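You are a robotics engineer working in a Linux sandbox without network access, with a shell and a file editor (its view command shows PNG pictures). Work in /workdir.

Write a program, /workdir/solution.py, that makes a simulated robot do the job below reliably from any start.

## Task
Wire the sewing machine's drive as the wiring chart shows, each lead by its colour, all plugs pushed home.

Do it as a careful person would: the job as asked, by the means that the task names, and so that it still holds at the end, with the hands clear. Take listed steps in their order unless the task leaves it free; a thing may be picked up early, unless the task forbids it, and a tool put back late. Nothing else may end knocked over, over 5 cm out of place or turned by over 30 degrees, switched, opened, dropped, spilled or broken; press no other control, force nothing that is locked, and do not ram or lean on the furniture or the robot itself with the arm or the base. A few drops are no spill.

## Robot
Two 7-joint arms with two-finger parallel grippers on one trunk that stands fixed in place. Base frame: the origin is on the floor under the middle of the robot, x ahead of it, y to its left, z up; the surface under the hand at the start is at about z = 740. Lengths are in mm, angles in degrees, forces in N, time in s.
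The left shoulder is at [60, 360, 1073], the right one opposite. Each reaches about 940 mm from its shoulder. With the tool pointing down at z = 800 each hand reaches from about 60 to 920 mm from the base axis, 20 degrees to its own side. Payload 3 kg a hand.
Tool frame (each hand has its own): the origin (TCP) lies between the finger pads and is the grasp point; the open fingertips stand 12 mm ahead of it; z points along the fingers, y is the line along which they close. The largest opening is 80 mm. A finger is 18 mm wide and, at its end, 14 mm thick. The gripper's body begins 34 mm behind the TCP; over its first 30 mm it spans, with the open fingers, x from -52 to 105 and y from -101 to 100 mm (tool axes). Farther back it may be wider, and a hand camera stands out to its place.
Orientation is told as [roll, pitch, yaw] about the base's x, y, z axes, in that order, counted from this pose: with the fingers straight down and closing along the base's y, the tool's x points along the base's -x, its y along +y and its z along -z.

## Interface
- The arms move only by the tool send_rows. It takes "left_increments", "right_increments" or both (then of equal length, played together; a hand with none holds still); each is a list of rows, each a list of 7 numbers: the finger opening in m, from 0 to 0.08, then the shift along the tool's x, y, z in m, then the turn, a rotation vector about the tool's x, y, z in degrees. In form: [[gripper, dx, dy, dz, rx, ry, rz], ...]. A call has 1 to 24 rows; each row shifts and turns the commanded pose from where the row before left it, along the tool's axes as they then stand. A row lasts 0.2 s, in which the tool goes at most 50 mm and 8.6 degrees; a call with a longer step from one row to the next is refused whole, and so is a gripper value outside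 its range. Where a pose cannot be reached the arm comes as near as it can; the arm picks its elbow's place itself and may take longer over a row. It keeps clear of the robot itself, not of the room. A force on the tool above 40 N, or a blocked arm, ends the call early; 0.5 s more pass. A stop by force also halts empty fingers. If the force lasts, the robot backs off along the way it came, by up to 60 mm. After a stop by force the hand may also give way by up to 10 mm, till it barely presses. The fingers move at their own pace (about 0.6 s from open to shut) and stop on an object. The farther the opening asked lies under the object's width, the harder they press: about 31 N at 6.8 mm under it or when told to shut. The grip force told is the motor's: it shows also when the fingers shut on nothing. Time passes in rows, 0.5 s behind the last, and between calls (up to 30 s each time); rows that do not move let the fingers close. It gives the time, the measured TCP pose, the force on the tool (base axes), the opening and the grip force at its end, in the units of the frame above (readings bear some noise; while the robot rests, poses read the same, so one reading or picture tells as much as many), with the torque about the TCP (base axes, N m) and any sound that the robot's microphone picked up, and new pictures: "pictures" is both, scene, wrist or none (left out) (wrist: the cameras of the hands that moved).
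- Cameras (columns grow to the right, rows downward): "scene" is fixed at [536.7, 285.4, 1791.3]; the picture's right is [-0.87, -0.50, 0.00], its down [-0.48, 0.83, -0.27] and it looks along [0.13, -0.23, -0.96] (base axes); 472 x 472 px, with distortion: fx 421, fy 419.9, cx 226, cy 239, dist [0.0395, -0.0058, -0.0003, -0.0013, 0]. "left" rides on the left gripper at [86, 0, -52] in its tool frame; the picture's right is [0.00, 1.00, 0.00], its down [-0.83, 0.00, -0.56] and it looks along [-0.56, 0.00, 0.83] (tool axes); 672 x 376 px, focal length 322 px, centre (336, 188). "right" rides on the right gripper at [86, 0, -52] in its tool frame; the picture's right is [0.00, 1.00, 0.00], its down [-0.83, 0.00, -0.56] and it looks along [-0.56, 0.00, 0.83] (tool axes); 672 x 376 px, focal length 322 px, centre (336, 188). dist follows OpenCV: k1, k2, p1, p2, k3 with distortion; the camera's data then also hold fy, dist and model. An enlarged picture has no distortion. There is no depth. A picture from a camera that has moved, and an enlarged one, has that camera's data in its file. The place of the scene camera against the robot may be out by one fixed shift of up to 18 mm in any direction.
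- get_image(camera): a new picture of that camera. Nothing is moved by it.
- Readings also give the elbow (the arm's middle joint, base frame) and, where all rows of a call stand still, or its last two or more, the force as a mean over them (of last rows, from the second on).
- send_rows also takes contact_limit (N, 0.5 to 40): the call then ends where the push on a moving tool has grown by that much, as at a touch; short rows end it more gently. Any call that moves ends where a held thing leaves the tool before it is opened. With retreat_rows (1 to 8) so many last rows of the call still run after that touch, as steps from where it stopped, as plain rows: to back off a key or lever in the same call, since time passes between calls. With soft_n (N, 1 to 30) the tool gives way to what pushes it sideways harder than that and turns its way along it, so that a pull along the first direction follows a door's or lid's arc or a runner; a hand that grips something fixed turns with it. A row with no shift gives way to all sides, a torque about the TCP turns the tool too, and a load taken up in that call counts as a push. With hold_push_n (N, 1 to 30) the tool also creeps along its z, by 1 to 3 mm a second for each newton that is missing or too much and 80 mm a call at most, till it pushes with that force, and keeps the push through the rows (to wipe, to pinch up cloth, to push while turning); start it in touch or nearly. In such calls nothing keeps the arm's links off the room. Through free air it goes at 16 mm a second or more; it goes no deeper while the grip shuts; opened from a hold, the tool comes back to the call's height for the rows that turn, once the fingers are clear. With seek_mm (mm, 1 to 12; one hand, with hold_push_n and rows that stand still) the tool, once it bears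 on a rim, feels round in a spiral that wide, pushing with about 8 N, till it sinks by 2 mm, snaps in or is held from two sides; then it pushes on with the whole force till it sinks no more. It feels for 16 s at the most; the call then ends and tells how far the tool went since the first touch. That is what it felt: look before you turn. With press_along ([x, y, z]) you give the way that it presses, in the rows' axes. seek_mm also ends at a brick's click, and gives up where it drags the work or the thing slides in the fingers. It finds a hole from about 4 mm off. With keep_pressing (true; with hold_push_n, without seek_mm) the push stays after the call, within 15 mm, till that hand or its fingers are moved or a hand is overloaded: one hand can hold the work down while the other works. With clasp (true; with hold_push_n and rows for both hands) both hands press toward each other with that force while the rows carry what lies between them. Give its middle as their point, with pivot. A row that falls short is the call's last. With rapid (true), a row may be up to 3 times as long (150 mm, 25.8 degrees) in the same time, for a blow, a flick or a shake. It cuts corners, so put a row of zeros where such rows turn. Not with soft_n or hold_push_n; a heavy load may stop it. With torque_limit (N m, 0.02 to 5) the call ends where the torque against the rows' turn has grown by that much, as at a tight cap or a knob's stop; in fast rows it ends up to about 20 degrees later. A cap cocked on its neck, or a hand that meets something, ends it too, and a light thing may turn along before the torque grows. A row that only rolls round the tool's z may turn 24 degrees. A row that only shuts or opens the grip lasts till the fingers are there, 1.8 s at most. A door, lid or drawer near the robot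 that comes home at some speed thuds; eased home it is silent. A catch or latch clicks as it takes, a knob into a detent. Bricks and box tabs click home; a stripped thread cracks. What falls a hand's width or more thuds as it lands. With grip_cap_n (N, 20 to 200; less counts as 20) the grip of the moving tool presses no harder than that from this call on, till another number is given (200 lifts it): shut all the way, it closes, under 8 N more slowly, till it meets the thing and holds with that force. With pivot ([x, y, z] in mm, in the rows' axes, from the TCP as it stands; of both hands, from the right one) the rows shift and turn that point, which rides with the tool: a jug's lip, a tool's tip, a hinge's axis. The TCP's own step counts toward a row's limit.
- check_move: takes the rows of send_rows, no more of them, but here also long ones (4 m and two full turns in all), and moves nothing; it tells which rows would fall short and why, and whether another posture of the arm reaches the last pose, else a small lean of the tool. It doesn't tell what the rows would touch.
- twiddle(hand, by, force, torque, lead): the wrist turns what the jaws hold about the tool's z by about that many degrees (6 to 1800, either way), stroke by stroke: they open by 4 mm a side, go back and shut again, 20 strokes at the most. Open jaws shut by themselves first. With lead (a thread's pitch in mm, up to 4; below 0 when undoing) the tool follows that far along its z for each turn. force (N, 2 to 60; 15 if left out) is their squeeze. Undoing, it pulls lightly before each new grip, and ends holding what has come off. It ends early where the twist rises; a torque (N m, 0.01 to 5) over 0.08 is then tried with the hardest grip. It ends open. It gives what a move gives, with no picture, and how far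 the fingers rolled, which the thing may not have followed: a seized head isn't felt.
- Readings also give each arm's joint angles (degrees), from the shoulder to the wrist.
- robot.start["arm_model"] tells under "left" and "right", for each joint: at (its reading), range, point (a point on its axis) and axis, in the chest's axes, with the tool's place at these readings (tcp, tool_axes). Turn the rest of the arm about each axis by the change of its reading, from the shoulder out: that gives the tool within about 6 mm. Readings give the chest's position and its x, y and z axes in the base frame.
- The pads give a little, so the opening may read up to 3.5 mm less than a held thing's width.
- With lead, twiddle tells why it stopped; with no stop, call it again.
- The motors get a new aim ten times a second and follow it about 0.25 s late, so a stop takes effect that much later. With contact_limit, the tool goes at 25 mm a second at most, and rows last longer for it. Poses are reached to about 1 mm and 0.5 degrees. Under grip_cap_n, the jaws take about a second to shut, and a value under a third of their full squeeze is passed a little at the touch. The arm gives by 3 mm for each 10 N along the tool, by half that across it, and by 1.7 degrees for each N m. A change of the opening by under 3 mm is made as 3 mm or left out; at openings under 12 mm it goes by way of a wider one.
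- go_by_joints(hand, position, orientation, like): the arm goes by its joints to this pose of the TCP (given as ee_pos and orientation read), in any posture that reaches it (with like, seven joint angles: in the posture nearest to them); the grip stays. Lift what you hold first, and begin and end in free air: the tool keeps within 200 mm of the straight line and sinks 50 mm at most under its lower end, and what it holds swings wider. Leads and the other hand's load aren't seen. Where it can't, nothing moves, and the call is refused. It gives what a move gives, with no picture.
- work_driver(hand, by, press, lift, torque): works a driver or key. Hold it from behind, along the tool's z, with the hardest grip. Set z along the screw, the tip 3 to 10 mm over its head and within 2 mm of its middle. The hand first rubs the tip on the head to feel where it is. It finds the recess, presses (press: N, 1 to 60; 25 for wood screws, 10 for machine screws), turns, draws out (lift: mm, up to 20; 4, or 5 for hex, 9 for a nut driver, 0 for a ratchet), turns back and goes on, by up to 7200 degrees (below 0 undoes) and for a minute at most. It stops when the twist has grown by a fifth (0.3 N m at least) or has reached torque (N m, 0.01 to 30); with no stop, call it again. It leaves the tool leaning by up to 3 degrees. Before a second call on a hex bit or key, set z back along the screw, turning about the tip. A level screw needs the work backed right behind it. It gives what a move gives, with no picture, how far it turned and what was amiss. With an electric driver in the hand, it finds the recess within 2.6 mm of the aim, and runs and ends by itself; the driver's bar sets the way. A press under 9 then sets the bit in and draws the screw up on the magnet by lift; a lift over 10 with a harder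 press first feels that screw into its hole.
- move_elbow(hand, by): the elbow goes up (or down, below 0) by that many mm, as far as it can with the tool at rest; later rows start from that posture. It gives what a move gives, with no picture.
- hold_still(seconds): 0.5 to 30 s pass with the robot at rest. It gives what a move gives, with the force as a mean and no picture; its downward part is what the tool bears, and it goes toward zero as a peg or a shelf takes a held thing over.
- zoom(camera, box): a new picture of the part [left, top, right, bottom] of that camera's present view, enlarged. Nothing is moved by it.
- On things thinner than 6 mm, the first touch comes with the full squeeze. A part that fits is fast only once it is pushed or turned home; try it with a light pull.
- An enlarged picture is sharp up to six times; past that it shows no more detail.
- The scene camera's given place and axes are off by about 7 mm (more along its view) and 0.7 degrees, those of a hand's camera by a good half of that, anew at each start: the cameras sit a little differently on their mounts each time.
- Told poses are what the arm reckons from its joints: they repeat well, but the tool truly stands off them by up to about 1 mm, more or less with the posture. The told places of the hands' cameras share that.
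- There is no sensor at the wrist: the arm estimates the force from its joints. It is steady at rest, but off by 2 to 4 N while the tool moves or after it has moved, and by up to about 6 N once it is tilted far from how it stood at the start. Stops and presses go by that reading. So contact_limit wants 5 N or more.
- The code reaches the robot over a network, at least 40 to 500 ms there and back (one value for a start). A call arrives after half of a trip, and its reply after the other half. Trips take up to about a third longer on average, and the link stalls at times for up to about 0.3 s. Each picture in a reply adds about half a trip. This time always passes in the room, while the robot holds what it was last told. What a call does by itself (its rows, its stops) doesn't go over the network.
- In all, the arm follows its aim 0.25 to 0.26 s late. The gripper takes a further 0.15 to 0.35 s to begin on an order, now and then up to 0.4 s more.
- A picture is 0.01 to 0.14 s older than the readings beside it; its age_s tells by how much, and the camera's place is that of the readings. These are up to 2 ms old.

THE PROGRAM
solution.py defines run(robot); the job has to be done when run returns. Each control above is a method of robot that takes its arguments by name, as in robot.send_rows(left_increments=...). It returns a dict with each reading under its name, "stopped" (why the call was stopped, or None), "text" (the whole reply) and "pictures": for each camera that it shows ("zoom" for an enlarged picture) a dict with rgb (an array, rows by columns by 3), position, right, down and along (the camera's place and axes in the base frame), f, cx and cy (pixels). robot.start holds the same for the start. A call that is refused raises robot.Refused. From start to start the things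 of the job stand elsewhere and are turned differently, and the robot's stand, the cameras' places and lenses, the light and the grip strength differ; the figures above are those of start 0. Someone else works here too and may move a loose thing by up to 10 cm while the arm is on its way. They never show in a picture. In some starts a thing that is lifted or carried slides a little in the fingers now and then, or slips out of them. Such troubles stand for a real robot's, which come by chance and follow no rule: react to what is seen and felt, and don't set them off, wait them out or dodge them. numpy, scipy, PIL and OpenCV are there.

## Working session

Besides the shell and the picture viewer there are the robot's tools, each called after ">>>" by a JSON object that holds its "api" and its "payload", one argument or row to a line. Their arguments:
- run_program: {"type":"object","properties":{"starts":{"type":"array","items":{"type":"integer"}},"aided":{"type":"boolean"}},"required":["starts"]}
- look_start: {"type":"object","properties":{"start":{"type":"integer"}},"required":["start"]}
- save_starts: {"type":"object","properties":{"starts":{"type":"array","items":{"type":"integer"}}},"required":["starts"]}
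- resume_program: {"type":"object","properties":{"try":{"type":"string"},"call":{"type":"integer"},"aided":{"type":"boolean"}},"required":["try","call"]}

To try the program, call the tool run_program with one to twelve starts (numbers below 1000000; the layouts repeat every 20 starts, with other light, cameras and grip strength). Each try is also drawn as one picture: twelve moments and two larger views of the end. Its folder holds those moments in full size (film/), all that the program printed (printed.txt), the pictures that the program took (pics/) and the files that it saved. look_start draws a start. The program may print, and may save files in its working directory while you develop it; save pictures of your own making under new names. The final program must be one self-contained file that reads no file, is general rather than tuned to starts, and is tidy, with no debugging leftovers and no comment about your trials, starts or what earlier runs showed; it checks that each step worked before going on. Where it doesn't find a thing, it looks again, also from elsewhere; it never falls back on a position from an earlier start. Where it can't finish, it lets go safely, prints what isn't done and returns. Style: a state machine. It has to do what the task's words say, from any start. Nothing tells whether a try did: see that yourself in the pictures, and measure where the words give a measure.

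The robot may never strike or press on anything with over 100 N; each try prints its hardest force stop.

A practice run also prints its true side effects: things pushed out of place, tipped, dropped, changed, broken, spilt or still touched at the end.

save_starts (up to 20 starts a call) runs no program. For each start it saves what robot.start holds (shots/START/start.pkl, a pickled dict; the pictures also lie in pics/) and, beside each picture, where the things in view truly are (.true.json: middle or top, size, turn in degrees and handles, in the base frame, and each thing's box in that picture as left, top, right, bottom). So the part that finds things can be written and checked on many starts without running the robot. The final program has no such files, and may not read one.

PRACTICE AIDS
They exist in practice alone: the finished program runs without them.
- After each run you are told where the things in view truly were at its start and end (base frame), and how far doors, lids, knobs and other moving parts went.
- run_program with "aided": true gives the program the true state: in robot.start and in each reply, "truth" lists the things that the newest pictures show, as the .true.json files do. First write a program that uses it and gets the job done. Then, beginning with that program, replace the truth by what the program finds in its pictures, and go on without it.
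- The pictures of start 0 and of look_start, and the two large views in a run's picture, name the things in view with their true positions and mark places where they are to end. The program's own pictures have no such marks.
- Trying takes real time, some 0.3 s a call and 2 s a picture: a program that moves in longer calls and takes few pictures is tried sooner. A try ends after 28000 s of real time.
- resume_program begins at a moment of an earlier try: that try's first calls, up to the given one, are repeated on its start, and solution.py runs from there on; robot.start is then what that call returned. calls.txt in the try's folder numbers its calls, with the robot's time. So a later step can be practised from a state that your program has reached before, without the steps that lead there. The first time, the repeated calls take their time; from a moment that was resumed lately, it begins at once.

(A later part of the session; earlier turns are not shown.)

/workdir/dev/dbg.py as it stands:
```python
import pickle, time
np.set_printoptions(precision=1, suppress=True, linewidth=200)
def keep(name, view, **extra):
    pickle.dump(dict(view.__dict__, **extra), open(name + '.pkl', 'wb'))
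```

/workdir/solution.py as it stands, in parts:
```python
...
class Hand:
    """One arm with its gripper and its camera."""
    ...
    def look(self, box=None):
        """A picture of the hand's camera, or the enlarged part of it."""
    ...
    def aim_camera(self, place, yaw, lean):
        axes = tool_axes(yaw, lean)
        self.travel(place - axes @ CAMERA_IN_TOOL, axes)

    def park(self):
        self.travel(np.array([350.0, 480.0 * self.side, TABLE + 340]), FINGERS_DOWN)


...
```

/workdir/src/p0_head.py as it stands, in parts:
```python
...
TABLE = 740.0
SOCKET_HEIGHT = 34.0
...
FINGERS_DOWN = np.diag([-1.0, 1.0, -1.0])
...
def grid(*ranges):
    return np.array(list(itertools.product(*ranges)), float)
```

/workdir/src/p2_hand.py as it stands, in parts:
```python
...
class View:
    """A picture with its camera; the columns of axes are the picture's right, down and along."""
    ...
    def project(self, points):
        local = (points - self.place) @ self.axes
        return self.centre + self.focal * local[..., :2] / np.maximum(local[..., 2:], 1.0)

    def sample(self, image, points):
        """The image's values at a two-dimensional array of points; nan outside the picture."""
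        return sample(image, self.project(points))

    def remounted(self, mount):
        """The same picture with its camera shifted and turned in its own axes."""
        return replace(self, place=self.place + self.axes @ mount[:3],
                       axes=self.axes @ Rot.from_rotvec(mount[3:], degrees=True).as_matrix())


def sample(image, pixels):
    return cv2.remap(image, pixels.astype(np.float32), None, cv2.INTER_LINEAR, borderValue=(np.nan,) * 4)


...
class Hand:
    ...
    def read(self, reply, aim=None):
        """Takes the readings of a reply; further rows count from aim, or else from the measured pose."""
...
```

```bash
cd /workdir; cat > dev/lib.py <<'E'
import pickle, glob, json, time, sys, os
for _f in sorted(glob.glob('/workdir/src/p[0-9]*.py')): exec(compile(open(_f).read(), _f, 'exec'))
np.set_printoptions(precision=1, suppress=True, linewidth=200)
def load(f):
    d = pickle.load(open(f, 'rb'))
    v = View(*[d[k] for k in ('rgb', 'place', 'axes', 'focal', 'centre')]); v.extra = d
    return v
def mont(ims, cols, out='/workdir/v/m.png', labels=None):
    h = max(i.shape[0] for i in ims); w = max(i.shape[1] for i in ims)
    W = np.zeros((h * ((len(ims) + cols - 1) // cols), w * cols, 3), np.uint8)
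    for k, i in enumerate(ims):
        i = np.nan_to_num(i)
        if i.ndim == 2: i = np.dstack([i] * 3)
        i = np.ascontiguousarray(np.clip(i, 0, 255).astype(np.uint8))
        if labels: cv2.putText(i, str(labels[k]), (3, 14), cv2.FONT_HERSHEY_SIMPLEX, 0.5, (255, 0, 255), 1)
        W[k // cols * h:k // cols * h + i.shape[0], k % cols * w:k % cols * w + i.shape[1]] = i
    cv2.imwrite(out, W[..., ::-1])
E
python -c "
exec(open('dev/lib.py').read())
fs=[f'runs/010_start{k}/{n}.pkl' for k in range(4) for n in ('first','firstR')]
mont([load(f).rgb for f in fs],2,labels=fs)"
```

```text
(no output)
```

View /workdir/v/m.png

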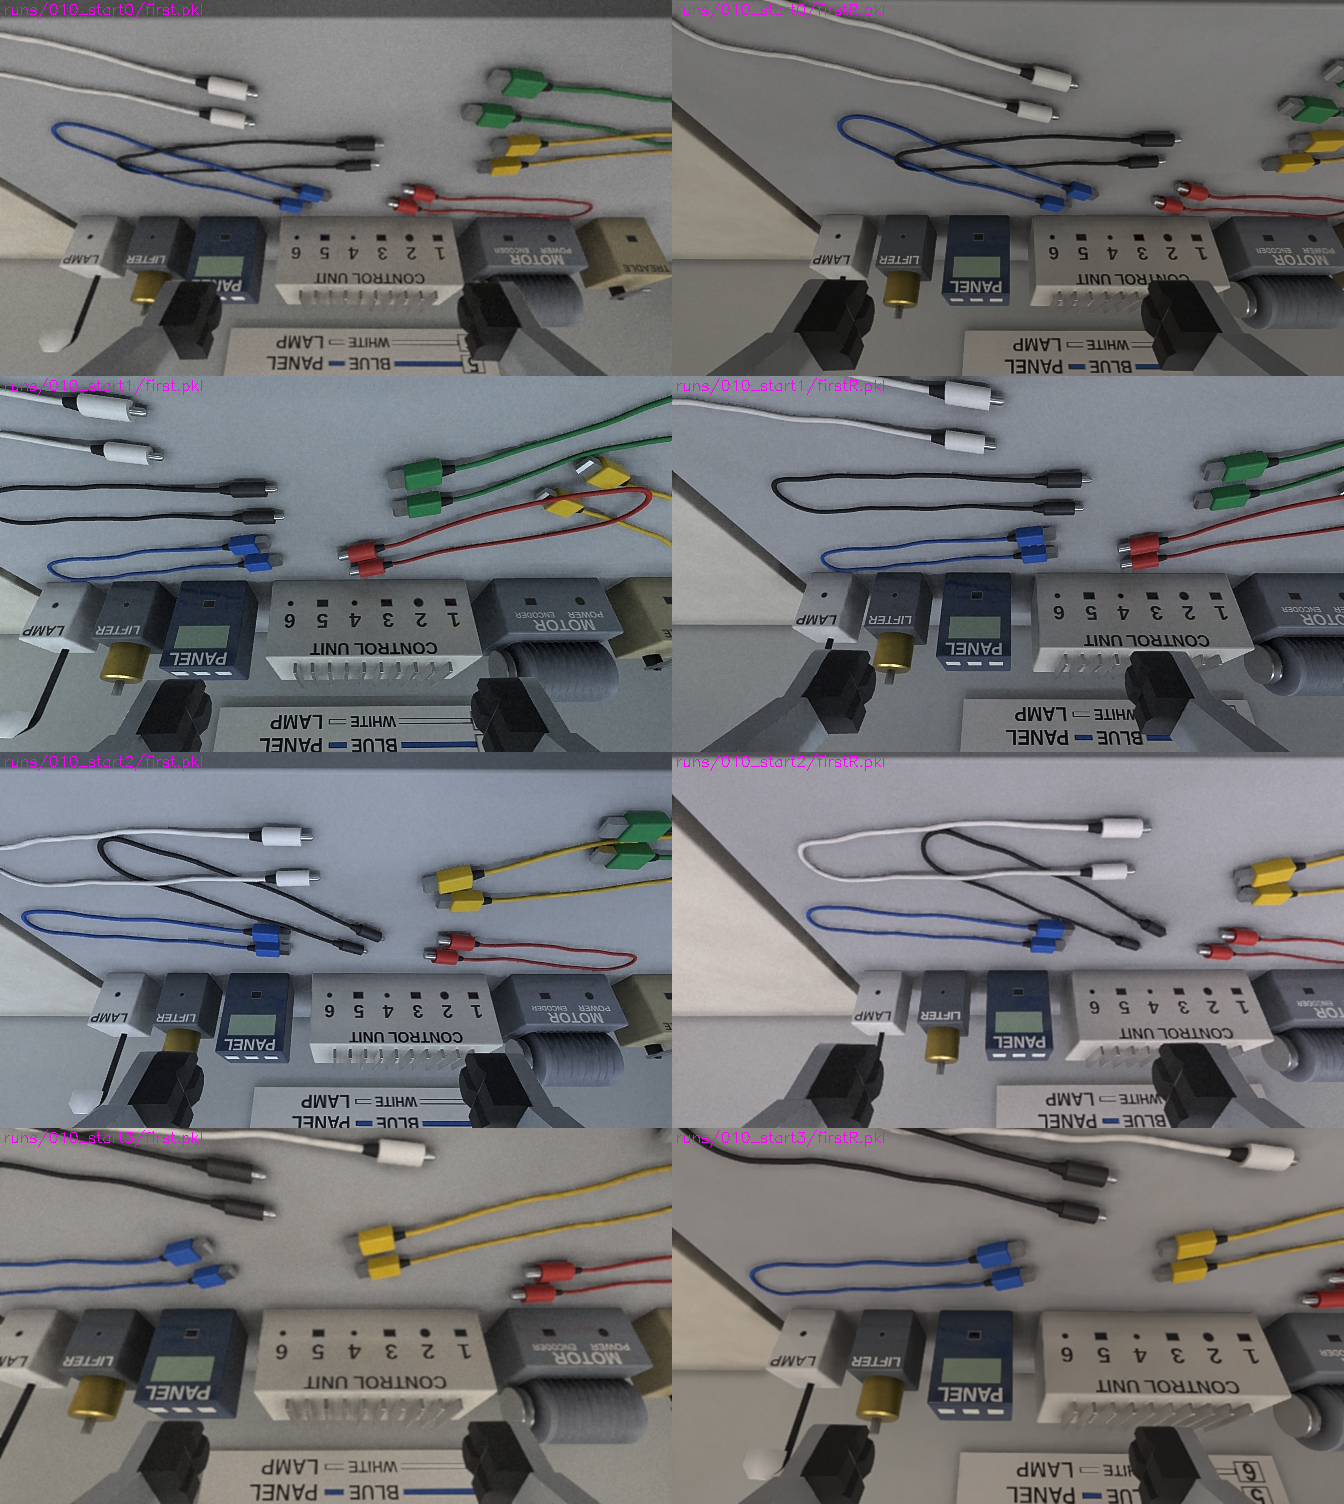

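```bash
cd /workdir; python -c "
exec(open('dev/lib.py').read())
ims=[]
for k in (0,1,2,5):
    s=pickle.load(open(f'shots/{k}/start.pkl','rb'))
    for h in ('left','right'):
        im=s['pictures'][h]['rgb'].astype(np.float32)
        im=255*(im/255)**0.6
        ims.append(cv2.resize(np.hstack([im[255:376,130:240],im[255:376,432:542]]),None,fx=3,fy=3,interpolation=cv2.INTER_CUBIC))
mont(ims,2)"; python - <<'E'
import pickle
for f in ['runs/004_start0/b1bz.pkl','runs/003_start0/a5z.pkl','runs/003_start0/a6z.pkl']:
    d=pickle.load(open('/workdir/'+f,'rb')); print(f,{k:v for k,v in d.items() if k not in('rgb','reading')})
E
```

```text
runs/004_start0/b1bz.pkl {'position': array([ 600.3, -121.2,  917.2]), 'right': array([-1.    ,  0.    ,  0.0048]), 'down': array([ 0.0048, -0.0016,  1.    ]), 'along': array([0.    , 1.    , 0.0016]), 'f': 962.0, 'cx': 336.0, 'cy': 188.0, 'age_s': 0.019}
runs/003_start0/a5z.pkl {'position': array([ 599.8, -129.8,  823. ]), 'right': array([1.e-04, 1.e+00, 2.e-04]), 'down': array([ 3.517e-01, -3.000e-04,  9.362e-01]), 'along': array([ 0.9362, -0.    , -0.3517]), 'f': 644.7, 'cx': 336.0, 'cy': 188.0, 'age_s': 0.013}
runs/003_start0/a6z.pkl {'position': array([538.2,  19.6, 928.6]), 'right': array([-3.0e-04,  1.0e+00,  1.5e-03]), 'down': array([ 0.9694, -0.    ,  0.2454]), 'along': array([ 0.2454,  0.0015, -0.9694]), 'f': 644.7, 'cx': 336.0, 'cy': 188.0, 'age_s': 0.023}
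```

View /workdir/v/m.png

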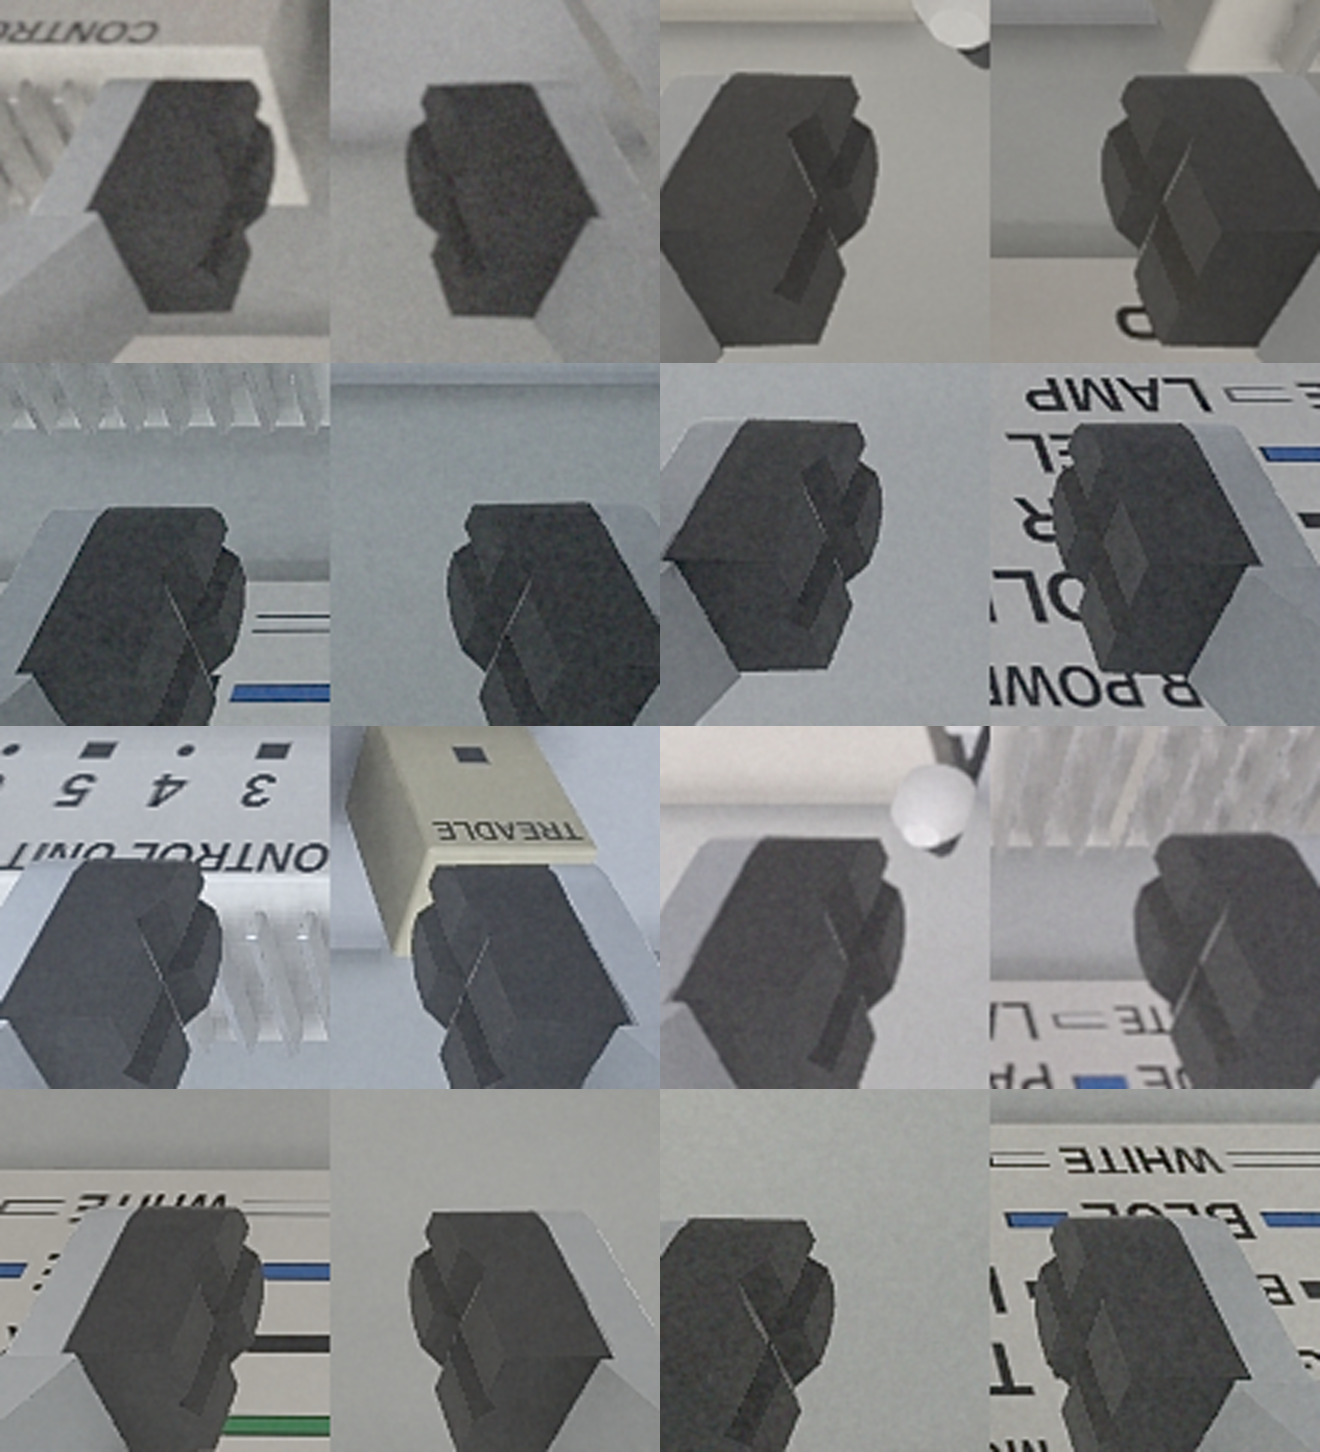

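```bash
cd /workdir; cat > dev/t_pad.py <<'E'
exec(open('dev/lib.py').read())
views=[]
for k in range(20):
    s=pickle.load(open(f'shots/{k}/start.pkl','rb'))
    for h in ('left','right'):
        p=s['pictures'][h]
        T=np.array(s[h+'_ee_pos']); R=Rot.from_euler('xyz',s[h+'_orientation'],degrees=True).as_matrix()@FINGERS_DOWN
        A=Rot.from_matrix(np.array([p['right'],p['down'],p['along']]).T).as_matrix()
        views.append(View(p['rgb'],R.T@(p['position']-T),R.T@A,p['f'],np.array([p['cx'],p['cy']])))
if __name__=='__main__':
    print(np.mean([v.place for v in views],0),np.std([v.place for v in views],0)); np.set_printoptions(precision=4); print(np.mean([v.axes for v in views],0)); np.set_printoptions(precision=2)
    v=views[3]  # clean, sharp
    im=cv2.resize(255*(v.rgb[262:376,115:235]/255.)**0.6,None,fx=9,fy=9,interpolation=cv2.INTER_CUBIC)
    im2=cv2.resize(255*(v.rgb[262:376,437:557]/255.)**0.6,None,fx=9,fy=9,interpolation=cv2.INTER_CUBIC)
    mont([im,im2],2)
E
python dev/t_pad.py
```

```text
[ 86.3   0.2 -52.3] [0.5 0.6 0.3]
[[ 0.0001 -0.8269 -0.5624]
 [ 1.      0.0001 -0.    ]
 [ 0.0001 -0.5624  0.8269]]
```

View /workdir/v/m.png

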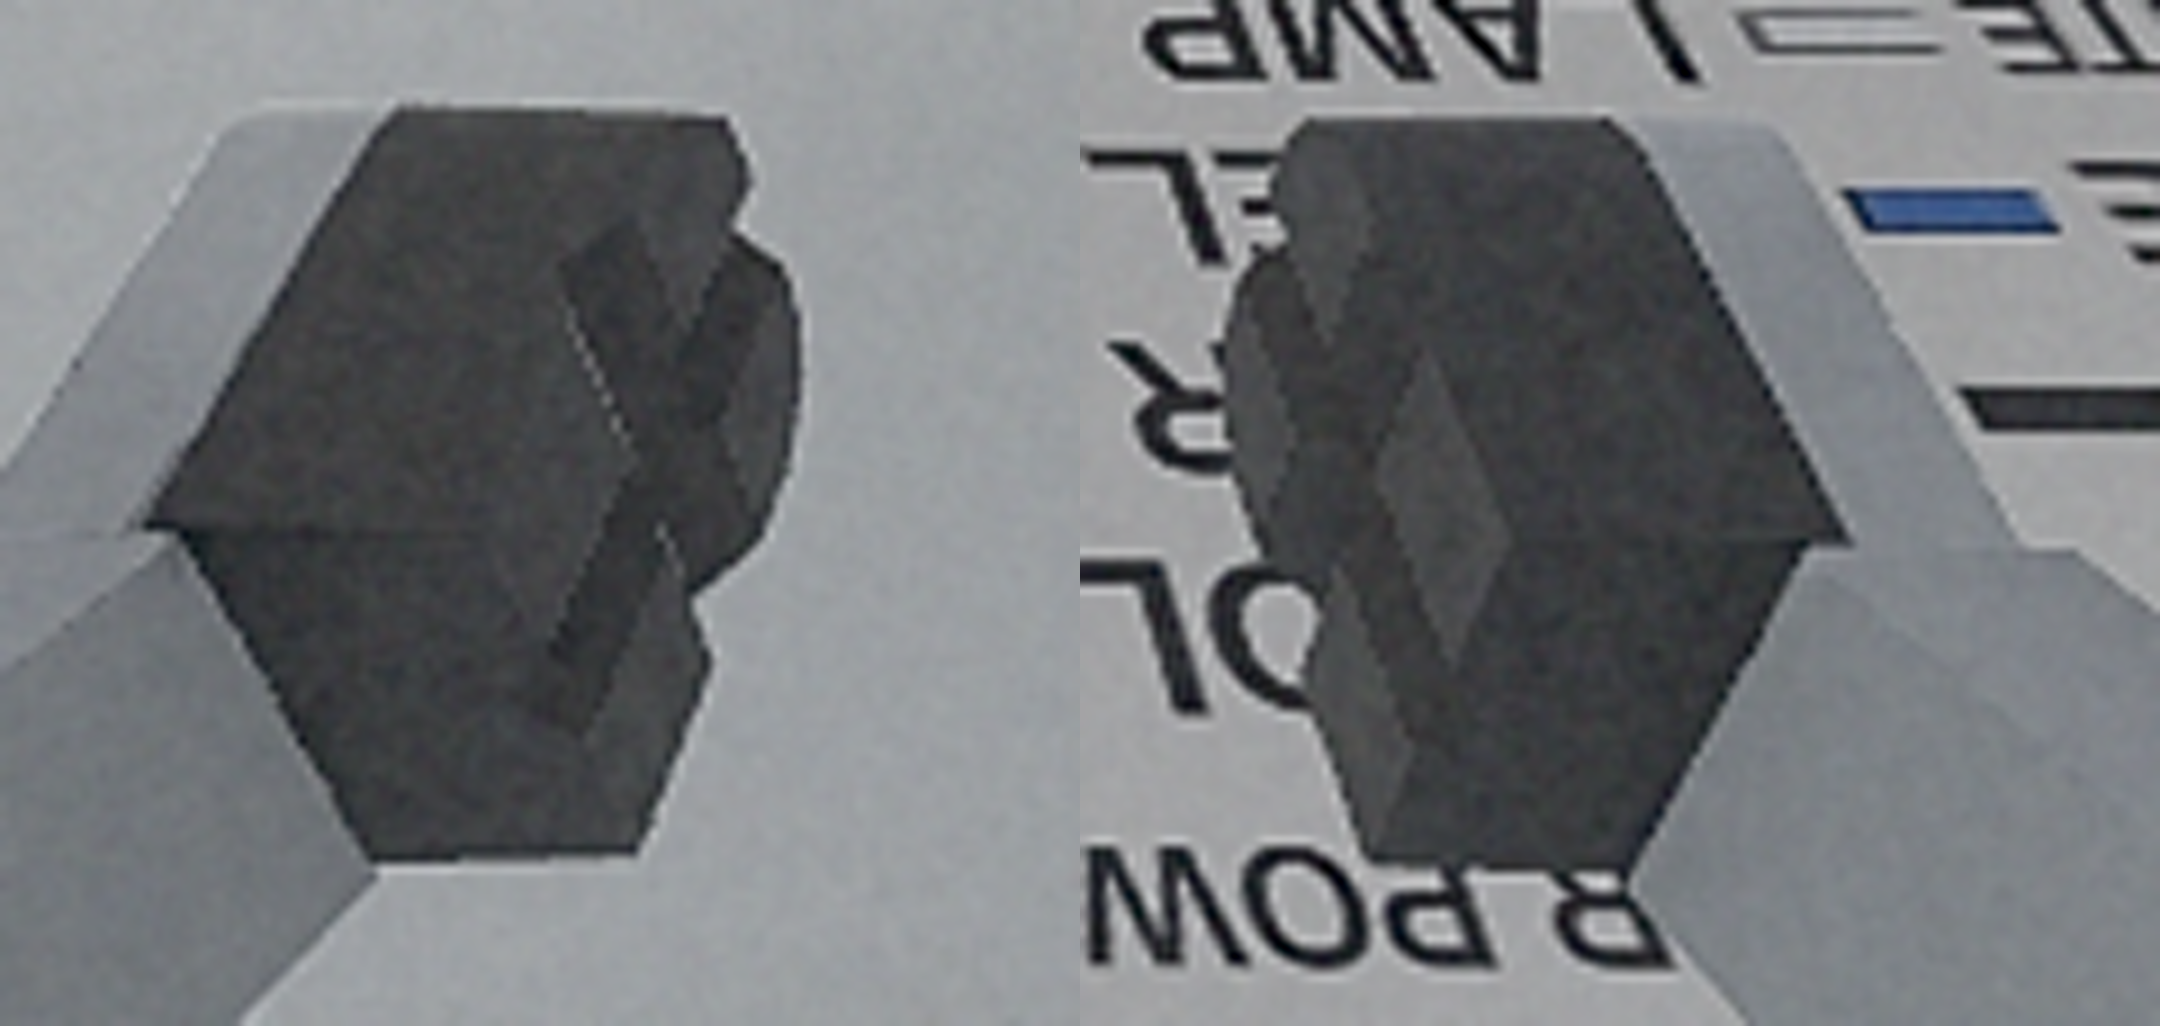

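```bash
cd /workdir; cat > dev/t_pad2.py <<'E'
__name__='x'
exec(open('dev/t_pad.py').read())
np.set_printoptions(precision=2)
v=views[3]
Lp=dict(A=(398,106),B=(727,118),C=(750,190),D=(735,232),E=(782,265),F=(803,370),G=(770,530),I=(713,660),J=(638,855),K=(372,863),L=(180,538),M=(143,522))
Rp=dict(A=(1610,118),B=(1305,120),C=(1272,195),D=(1288,240),E=(1243,275),F=(1225,380),G=(1255,535),I=(1303,670),J=(1368,863),K=(1625,872),L=(1808,547),M=(1853,543))
P={}
for k in Lp:
    ul=115+(Lp[k][0]+.5)/9-.5; ur=437+(Rp[k][0]-1080+.5)/9-.5; vv=262+((Lp[k][1]+Rp[k][1])/2+.5)/9-.5
    P[k]=((ur-ul)/2/v.focal,(vv-188)/v.focal,(ur+ul)/2)
A0=np.array([[0,-.8269,-.5624],[1,0,0],[0,-.5624,.8269]])
for k in Lp:
    a,b,c=P[k]
    for yy in ([40] if k in 'BCDEFGIJ' else [50,51,52]):
        d=yy/a; print(k,yy,'mid %.1f'%c,np.array([86,0,-52])+A0@[yy,b*d,d])
E
python dev/t_pad2.py
```

```text
A 50 mid 327.1 [11.02 50.   12.82]
A 51 mid 327.1 [ 9.52 51.   14.12]
A 52 mid 327.1 [ 8.02 52.   15.41]
B 40 mid 328.4 [ 9.95 40.   13.45]
C 40 mid 327.9 [ 6.05 40.   13.6 ]
D 40 mid 327.9 [ 5.88 40.   11.92]
E 40 mid 328.1 [ 1.66 40.   13.82]
F 40 mid 328.2 [-2.91 40.   12.86]
G 40 mid 328.1 [-5.   40.    8.01]
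I 40 mid 327.6 [-4.67 40.    2.92]
J 40 mid 327.0 [-4.72 40.   -3.53]
K 50 mid 326.5 [-8.32 50.   -1.88]
K 51 mid 326.5 [-10.21  51.    -0.88]
K 52 mid 326.5 [-12.09  52.     0.12]
L 50 mid 326.0 [ 9.74 50.   -2.03]
L 51 mid 326.0 [ 8.22 51.   -1.03]
L 52 mid 326.0 [ 6.69 52.   -0.03]
M 50 mid 326.4 [11.75 50.   -3.03]
M 51 mid 326.4 [10.26 51.   -2.05]
M 52 mid 326.4 [ 8.78 52.   -1.07]
```

```bash
cd /workdir; cat > src/p3_sockets.py <<'E'
def beside(image, outlines, gap, count=1):
    """The image's values just inside and just outside a batch of outlines that run clockwise in the picture."""
    along = np.diff(outlines, axis=1)[:, :, None]
    inward = along[..., ::-1] * [-1, 1] / (np.linalg.norm(along, axis=-1, keepdims=True) + 1e-9)
    on = outlines[:, :-1, None] + along * ((np.arange(count) + 0.5) / count)[:, None]
    return [sample(image, (on + side * gap * inward).reshape(len(outlines), -1, 2)) for side in (1, -1)]


def climb(score, start, steps, rounds=5):
    """The parameters near start with the highest score, by ever finer grids; score takes a batch."""
    best, steps = np.array(start, float), np.array(steps, float)
    around = grid(*[range(-2, 3)] * len(best))
    for _ in range(rounds):
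        scores = score(best + around * steps)
        best = best + around[np.argmax(scores)] * steps
        steps *= 0.5
    return best, scores.max()


def log_picture(view, blur=0.7):
    return np.log(cv2.GaussianBlur(view.rgb.astype(np.float32), (0, 0), blur) + 12)


# The dark finger pad's outline as the hand's camera sees it at the full opening, in the tool's axes.
PAD = np.array([[-10.2, 51, -0.9], [8.2, 51, -1.0], [10.3, 51, -2.0], [9.5, 51, 14.1], [10.0, 40, 13.5], [6.0, 40, 13.6],
                [5.9, 40, 11.9], [1.7, 40, 13.8], [-2.9, 40, 12.9], [-5.0, 40, 8.0]])


def camera_offset(view, tcp, axes):
    """Where the camera truly sits, as a shift in its own axes, from where it sees the open fingers."""
    grey = log_picture(view).mean(2)
    pads = [tcp + outline @ axes.T for outline in (PAD * [1, -1, 1], PAD[::-1])]

    def score(shifts, gap):
        sides = [beside(grey, view.project(pad - (shifts @ view.axes.T)[:, None]), gap, 5) for pad in pads]
        return np.mean([np.clip(np.nan_to_num(outer - inner), -0.2, 0.8) for inner, outer in sides], (0, 2))

    shifts = grid(np.arange(-8, 8.1, 1), np.arange(-8, 8.1, 1), np.arange(-14, 14.1, 2))
    return climb(lambda batch: score(batch, 1.0), shifts[np.argmax(score(shifts, 3.0))], [0.5, 0.5, 1.0])


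E
cat > dev/t_pad3.py <<'E'
__name__='x'
exec(open('dev/t_pad.py').read())
np.set_printoptions(precision=2)
M=[];ims=[]
for v in views:
    v=replace(v,place=np.array([86,0,-52.]))
    t=time.time(); m,s=camera_offset(v,np.zeros(3),np.eye(3)); M.append(m); print(m,'%.2f'%s,'%.2f'%(time.time()-t))
    w=v.remounted(np.r_[m,0,0,0]); im=cv2.resize(255*(v.rgb[240:]/255.)**0.6,None,fx=2,fy=2).astype(np.uint8)
    for o in (PAD*[1,-1,1],PAD): cv2.polylines(im,[np.round(((w.project(o)-[0,240])*2+.5)*16).astype(np.int32)],False,(255,0,0),1,cv2.LINE_AA,4)
    ims.append(np.hstack([im[:,240:520],im[:,840:1120]]))
print(np.mean(M,0),np.std(M,0),np.median(M,0), views[0].axes@np.mean(M,0))
mont(ims[:15],3)
E
python dev/t_pad3.py
```

```text
[-1.19 -4.06 -6.19] 0.65 0.04
[0.09 0.28 7.19] 0.67 0.03
[-1.69 -6.75  4.25] 0.55 0.03
[ 2.5   0.06 -0.06] 0.71 0.03
[ 1.44 -6.84  2.69] 0.62 0.03
[-2.88 -2.72  7.56] 0.56 0.03
[ 0.44 -5.03  1.25] 0.60 0.03
[ 2.34 -5.97  2.  ] 0.55 0.03
[-0.25 -5.   -0.94] 0.59 0.03
[-3.88 -3.94  4.25] 0.44 0.03
[-0.5  -7.31 -3.62] 0.63 0.03
[ 5.91 -5.62  4.  ] 0.56 0.03
[-0.44 -0.19  0.06] 0.64 0.03
[-1.16 -3.34 -2.38] 0.64 0.03
[-1.31 -6.78  1.81] 0.55 0.03
[-4.5  -2.59  1.75] 0.64 0.03
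[-3.78 -2.94  2.62] 0.59 0.03
[-2.47 -1.88 -4.  ] 0.55 0.03
[-6.41 -6.12 -2.  ] 0.52 0.03
[ 0.91 -3.94 -2.5 ] 0.71 0.02
[ 0.59 -1.5  -3.88] 0.50 0.03
[-1.5  -3.47  0.69] 0.69 0.03
[-6.62 -1.75 -0.38] 0.51 0.03
[ 1.34 -4.91 -1.31] 0.54 0.03
[-0.72 -4.03  2.31] 0.66 0.03
[-2.91 -0.06  3.94] 0.55 0.03
[ 3.5  -1.47  2.12] 0.65 0.03
[-1.25 -1.38 -1.81] 0.65 0.03
[ 0.38 -7.09  0.12] 0.56 0.03
[-3.25 -6.28 -9.88] 0.63 0.03
[ 4.25 -4.06 -7.25] 0.61 0.02
[ 0.34 -8.88 -2.75] 0.58 0.03
[ 0.66 -5.78  5.5 ] 0.58 0.03
[ 1.97 -1.53  9.62] 0.52 0.03
[ 0.69 -5.78 -1.81] 0.65 0.03
[ 0.28 -1.53 -3.69] 0.64 0.03
[-0.53 -1.09  9.75] 0.54 0.03
[-2.25 -0.56 -1.88] 0.68 0.03
[ 0.69 -2.66 -5.31] 0.63 0.03
[-1.44  0.    2.81] 0.63 0.03
[-0.56 -3.61  0.37] [2.56 2.43 4.31] [-0.47 -3.7   0.09] [ 2.78 -0.57  2.34]
```

View /workdir/v/m.png

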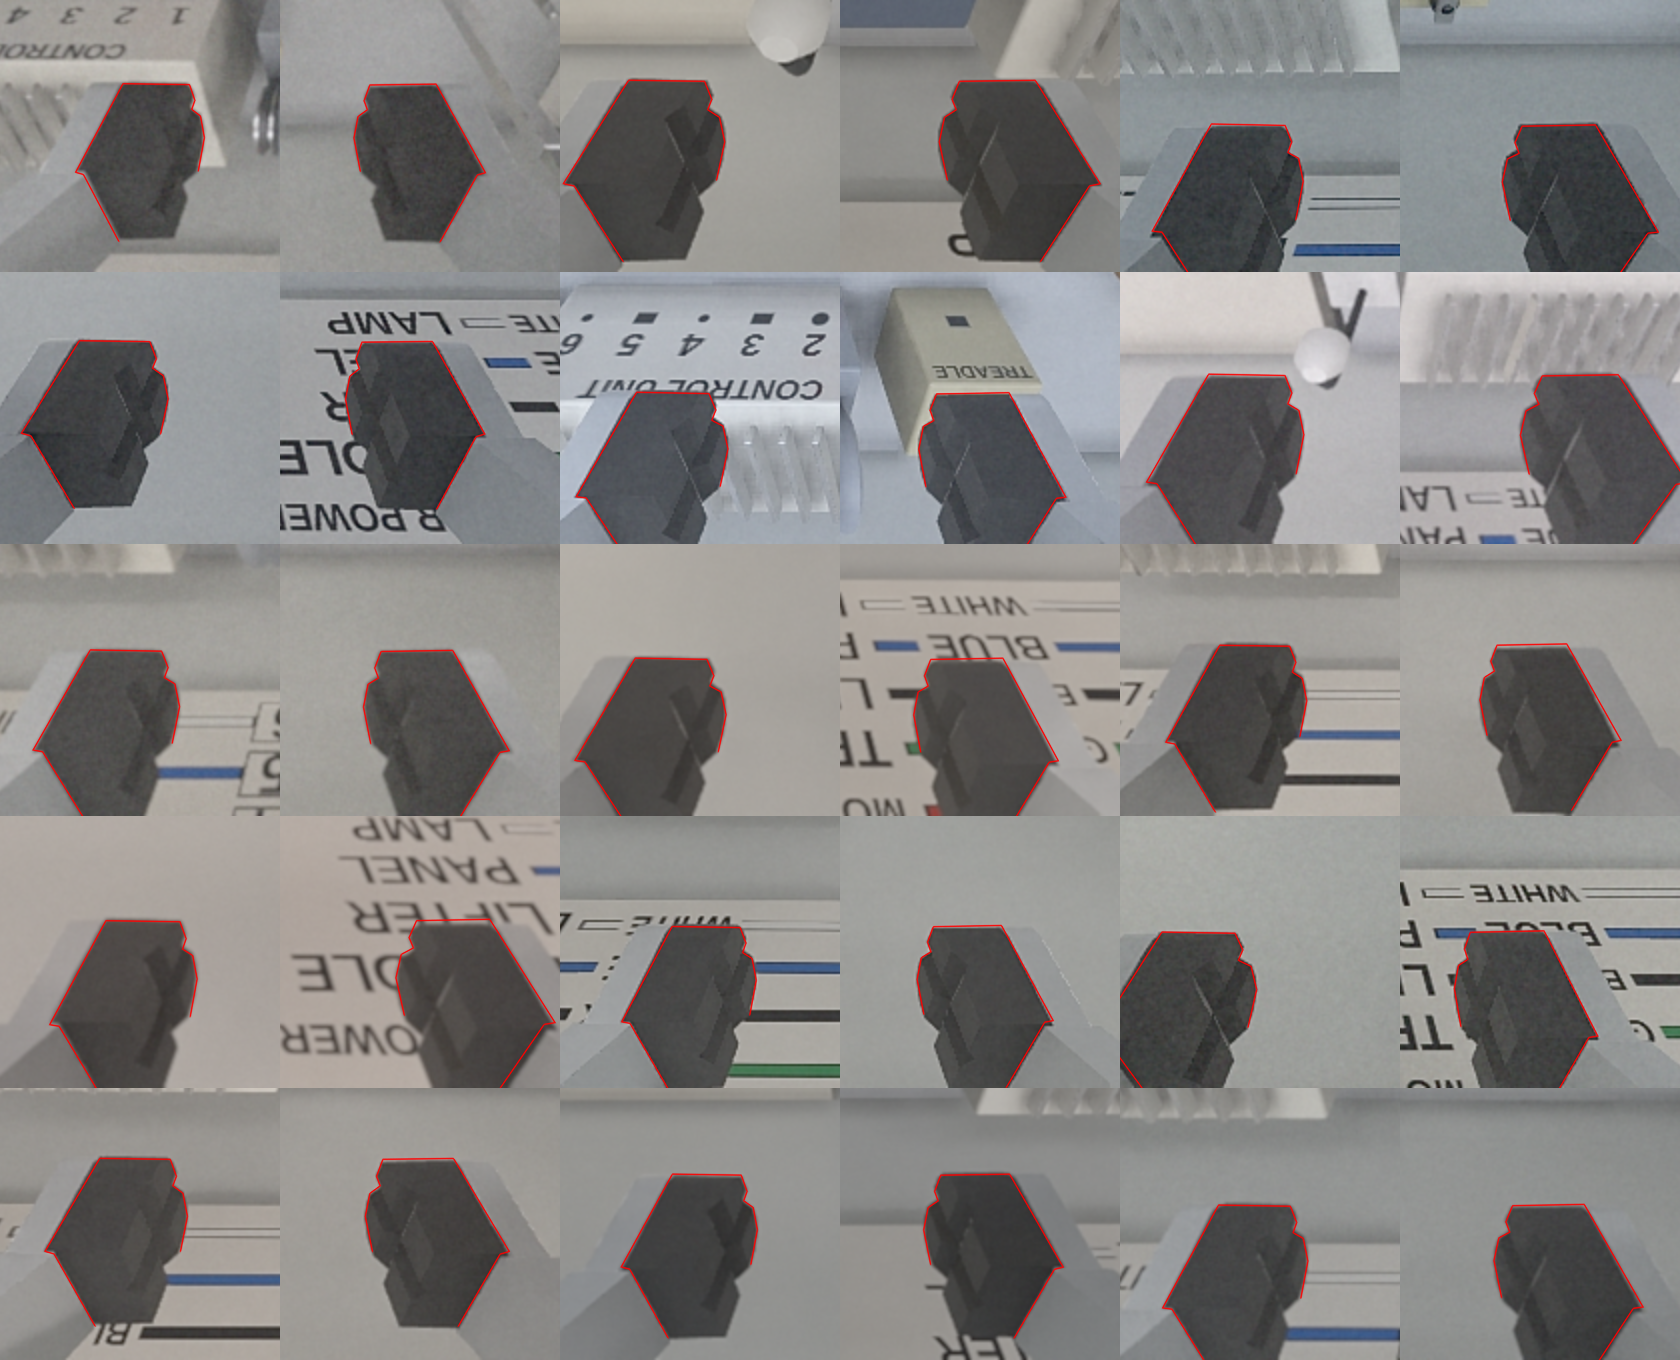

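```bash
cd /workdir; python - <<'E'
import numpy as np
PAD = np.array([[-10.2, 51, -0.9], [8.2, 51, -1.0], [10.3, 51, -2.0], [9.5, 51, 14.1], [10.0, 40, 13.5], [6.0, 40, 13.6],
                [5.9, 40, 11.9], [1.7, 40, 13.8], [-2.9, 40, 12.9], [-5.0, 40, 8.0]])
A0=np.array([[0,-.8269,-.5624],[1,0,0],[0,-.5624,.8269]])
print(np.round((PAD-[86,0,-52])@A0-[0,-3.61,0.37],1).tolist())
E
cat > src/p3_sockets.py <<'E'
def beside(image, outlines, gap, count=1):
    """The image's values just inside and just outside a batch of outlines that run clockwise in the picture."""
    along = np.diff(outlines, axis=1)[:, :, None]
    inward = along[..., ::-1] * [-1, 1] / (np.linalg.norm(along, axis=-1, keepdims=True) + 1e-9)
    on = outlines[:, :-1, None] + along * ((np.arange(count) + 0.5) / count)[:, None]
    return [sample(image, (on + side * gap * inward).reshape(len(outlines), -1, 2)) for side in (1, -1)]


def climb(score, start, steps, rounds=5):
    """The parameters near start with the highest score, by ever finer grids; score takes a batch."""
    best, steps = np.array(start, float), np.array(steps, float)
    around = grid(*[range(-2, 3)] * len(best))
    for _ in range(rounds):
        scores = score(best + around * steps)
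        best = best + around[np.argmax(scores)] * steps
        steps *= 0.5
    return best, scores.max()


def log_picture(view, blur=0.7):
    return np.log(cv2.GaussianBlur(view.rgb.astype(np.float32), (0, 0), blur) + 12)


# The outline of a dark finger pad at the full opening, in the axes of a camera that sits as it should.
PAD = np.array([[51, 54.4, 96.0], [51, 39.3, 85.6], [51, 38.1, 83.5], [51, 29.7, 97.3], [40, 29.6, 96.5],
                [40, 32.9, 98.9], [40, 33.9, 97.5], [40, 36.3, 101.5], [40, 40.6, 103.3], [40, 45.1, 100.4]])


def camera_shift(view):
    """How far the camera sits off its told place, in its own axes, from where it sees the open fingers."""
    grey = log_picture(view).mean(2)

    def score(shifts, gap):
        pads = [view.place + (pad - shifts[:, None]) @ view.axes.T for pad in (PAD * [-1, 1, 1], PAD[::-1])]
        sides = [beside(grey, view.project(pad), gap, 5) for pad in pads]
        return np.mean([np.clip(np.nan_to_num(outer - inner), -0.2, 0.8) for inner, outer in sides], (0, 2))

    shifts = grid(np.arange(-10, 10.1, 1), np.arange(-10, 10.1, 1), np.arange(-16, 16.1, 2))
    return climb(lambda batch: score(batch, 1.0), shifts[np.argmax(score(shifts, 3.0))], [0.5, 0.5, 1.0])


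def ring(width, height, square):
    """A closed outline across the x axis: a rectangle or an ellipse."""
    angles = np.radians(np.arange(0, 361, 45))
    across = np.stack([np.cos(angles), np.sin(angles)], 1)
    across = np.round(across) if square else across * 1.05
    return np.column_stack([np.zeros(len(angles)), across * [width / 2, height / 2]])


HOLES = {'flat': ring(12.5, 9, True), 'thick': ring(10, 10, False), 'thin': ring(6, 6, False)}
CONTROL_HOLES = ['flat', 'thick', 'flat', 'thin', 'flat', 'thin']
CONTROL_PITCH = 38.5


def hole_score(view, grey, kind, centres, gap=1.2):
    """How much darker it is inside a socket's outline than outside, all the way round."""
    inner, outer = beside(grey, view.project(centres[:, None] + HOLES[kind]), gap, 2)
    contrast = np.clip(np.nan_to_num(outer - inner), -0.5, 0.7)
    return contrast.mean(1) - 0.5 * contrast.std(1)


def find_control_unit(view):
    """The middle of the control unit's six sockets, and how well they match."""
    grey, steps = log_picture(view).mean(2), 30
    ys = np.arange(-450, 450, CONTROL_PITCH / steps)
    best = (None, -np.inf)
    for x in np.arange(view.place[0] + 120, view.place[0] + 560, 2.0):
        line = np.column_stack([np.full(len(ys), x), ys, np.full(len(ys), TABLE + SOCKET_HEIGHT)])
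        scores = {kind: hole_score(view, grey, kind, line) for kind in HOLES}
        match = np.mean([np.roll(scores[kind], number * steps) for number, kind in enumerate(CONTROL_HOLES)], 0)
        if match.max() > best[1]:
            best = (line[np.argmax(match)] - 2.5 * CONTROL_PITCH * Y, match.max())
    return best


E
python - <<'E'
exec(open('/workdir/dev/lib.py').read())
for k in range(4):
    for n in ('first','firstR'):
        v=load(f'/workdir/runs/010_start{k}/{n}.pkl'); t=time.time()
        m,s=camera_shift(v); w=v.remounted(np.r_[m,0,0,0])
        print(k,n,m,'%.2f'%s,find_control_unit(w),find_control_unit(v),time.time()-t)
E
```

```text
[[51.0, 54.4, 96.0], [51.0, 39.3, 85.6], [51.0, 38.1, 83.5], [51.0, 29.7, 97.3], [40.0, 29.6, 96.5], [40.0, 32.9, 98.9], [40.0, 33.9, 97.5], [40.0, 36.3, 101.5], [40.0, 40.6, 103.3], [40.0, 45.1, 100.4]]
0 first [-1.1 -0.5 -6.7] 0.53 (array([740.1, 100.6, 774. ]), np.float32(0.6473531)) (array([740.1, 101.8, 774. ]), np.float32(0.622014)) 1.193248987197876
0 firstR [0.1 4.  6.8] 0.65 (array([742.1,  98. , 774. ]), np.float32(0.6723993)) (array([734.3,  98. , 774. ]), np.float32(0.66910887)) 1.1877245903015137
1 first [-1.5 -3.2  3.9] 0.50 (array([691.9, 101.8, 774. ]), np.float32(0.66629595)) (array([700.2, 104.4, 774. ]), np.float32(0.37731364)) 1.1922087669372559
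1 firstR [ 2.6  3.6 -0.4] 0.70 (array([691.2, 100.6, 774. ]), np.float32(0.6761153)) (array([683.7,  95.4, 774. ]), np.float32(0.6736469)) 1.1833381652832031
2 first [ 1.5 -3.2  2.2] 0.58 (array([749.4, 150.6, 774. ]), np.float32(0.5525639)) (array([759.1, 148. , 774. ]), np.float32(0.3389506)) 1.201322078704834
2 firstR [-2.8  0.9  7.2] 0.48 (array([743.9, 148. , 774. ]), np.float32(0.62099093)) (array([745.3, 154.5, 774. ]), np.float32(0.4631131)) 1.1917459964752197
3 first [ 0.2 -1.5  1. ] 0.59 (array([638.9,  99.3, 774. ]), np.float32(0.6025791)) (array([642.8,  99.3, 774. ]), np.float32(0.5599613)) 1.2240865230560303
3 firstR [ 2.1 -2.6  1.7] 0.55 (array([645.5, 100.6, 774. ]), np.float32(0.58002627)) (array([651.4, 100.6, 774. ]), np.float32(0.372723)) 1.2254951000213623
```

```bash
cd /workdir; cat > dev/r2.py <<'E'
def run(robot):
    L, R = Hand(robot, 'left'), Hand(robot, 'right')
    R.park()
    for h in (L, R):
        n = h.name[0]
        h.aim_camera(np.array([330., 60 * h.side, 940]), 0, 25)
        v = h.look(); keep(n + '_wide', v)
        m, s = camera_shift(v)
        c, s = find_control_unit(v.remounted(np.r_[m, 0, 0, 0]))
        h.obstacles = h.obstacles + [(np.array([c[0] - 5, -1e4, 0]), np.array([1e4, 1e4, 925]))]
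        for i, d in enumerate((60, 210, 340)):
            h.aim_camera(c + [-170, d * h.side, 55], 0, 30); keep(n + '_close%d' % i, h.look(), c=c)
        for i, (yaw, lean, off) in enumerate([(-40, 20, [-190, 150, 120]), (40, 20, [-190, -150, 120])][::h.side]):
            try:
                h.aim_camera(c + off, yaw, lean); keep(n + '_side%d' % i, h.look())
            except Trouble as e: print(e)
        h.aim_camera(c + [-200, 150 * h.side, 306], 0, -20); keep(n + '_over', h.look())
        h.park()
E
cat src/p[0-3]*.py dev/dbg.py dev/r2.py > solution.py; python -c "import solution"
```

```text
(no output)
```

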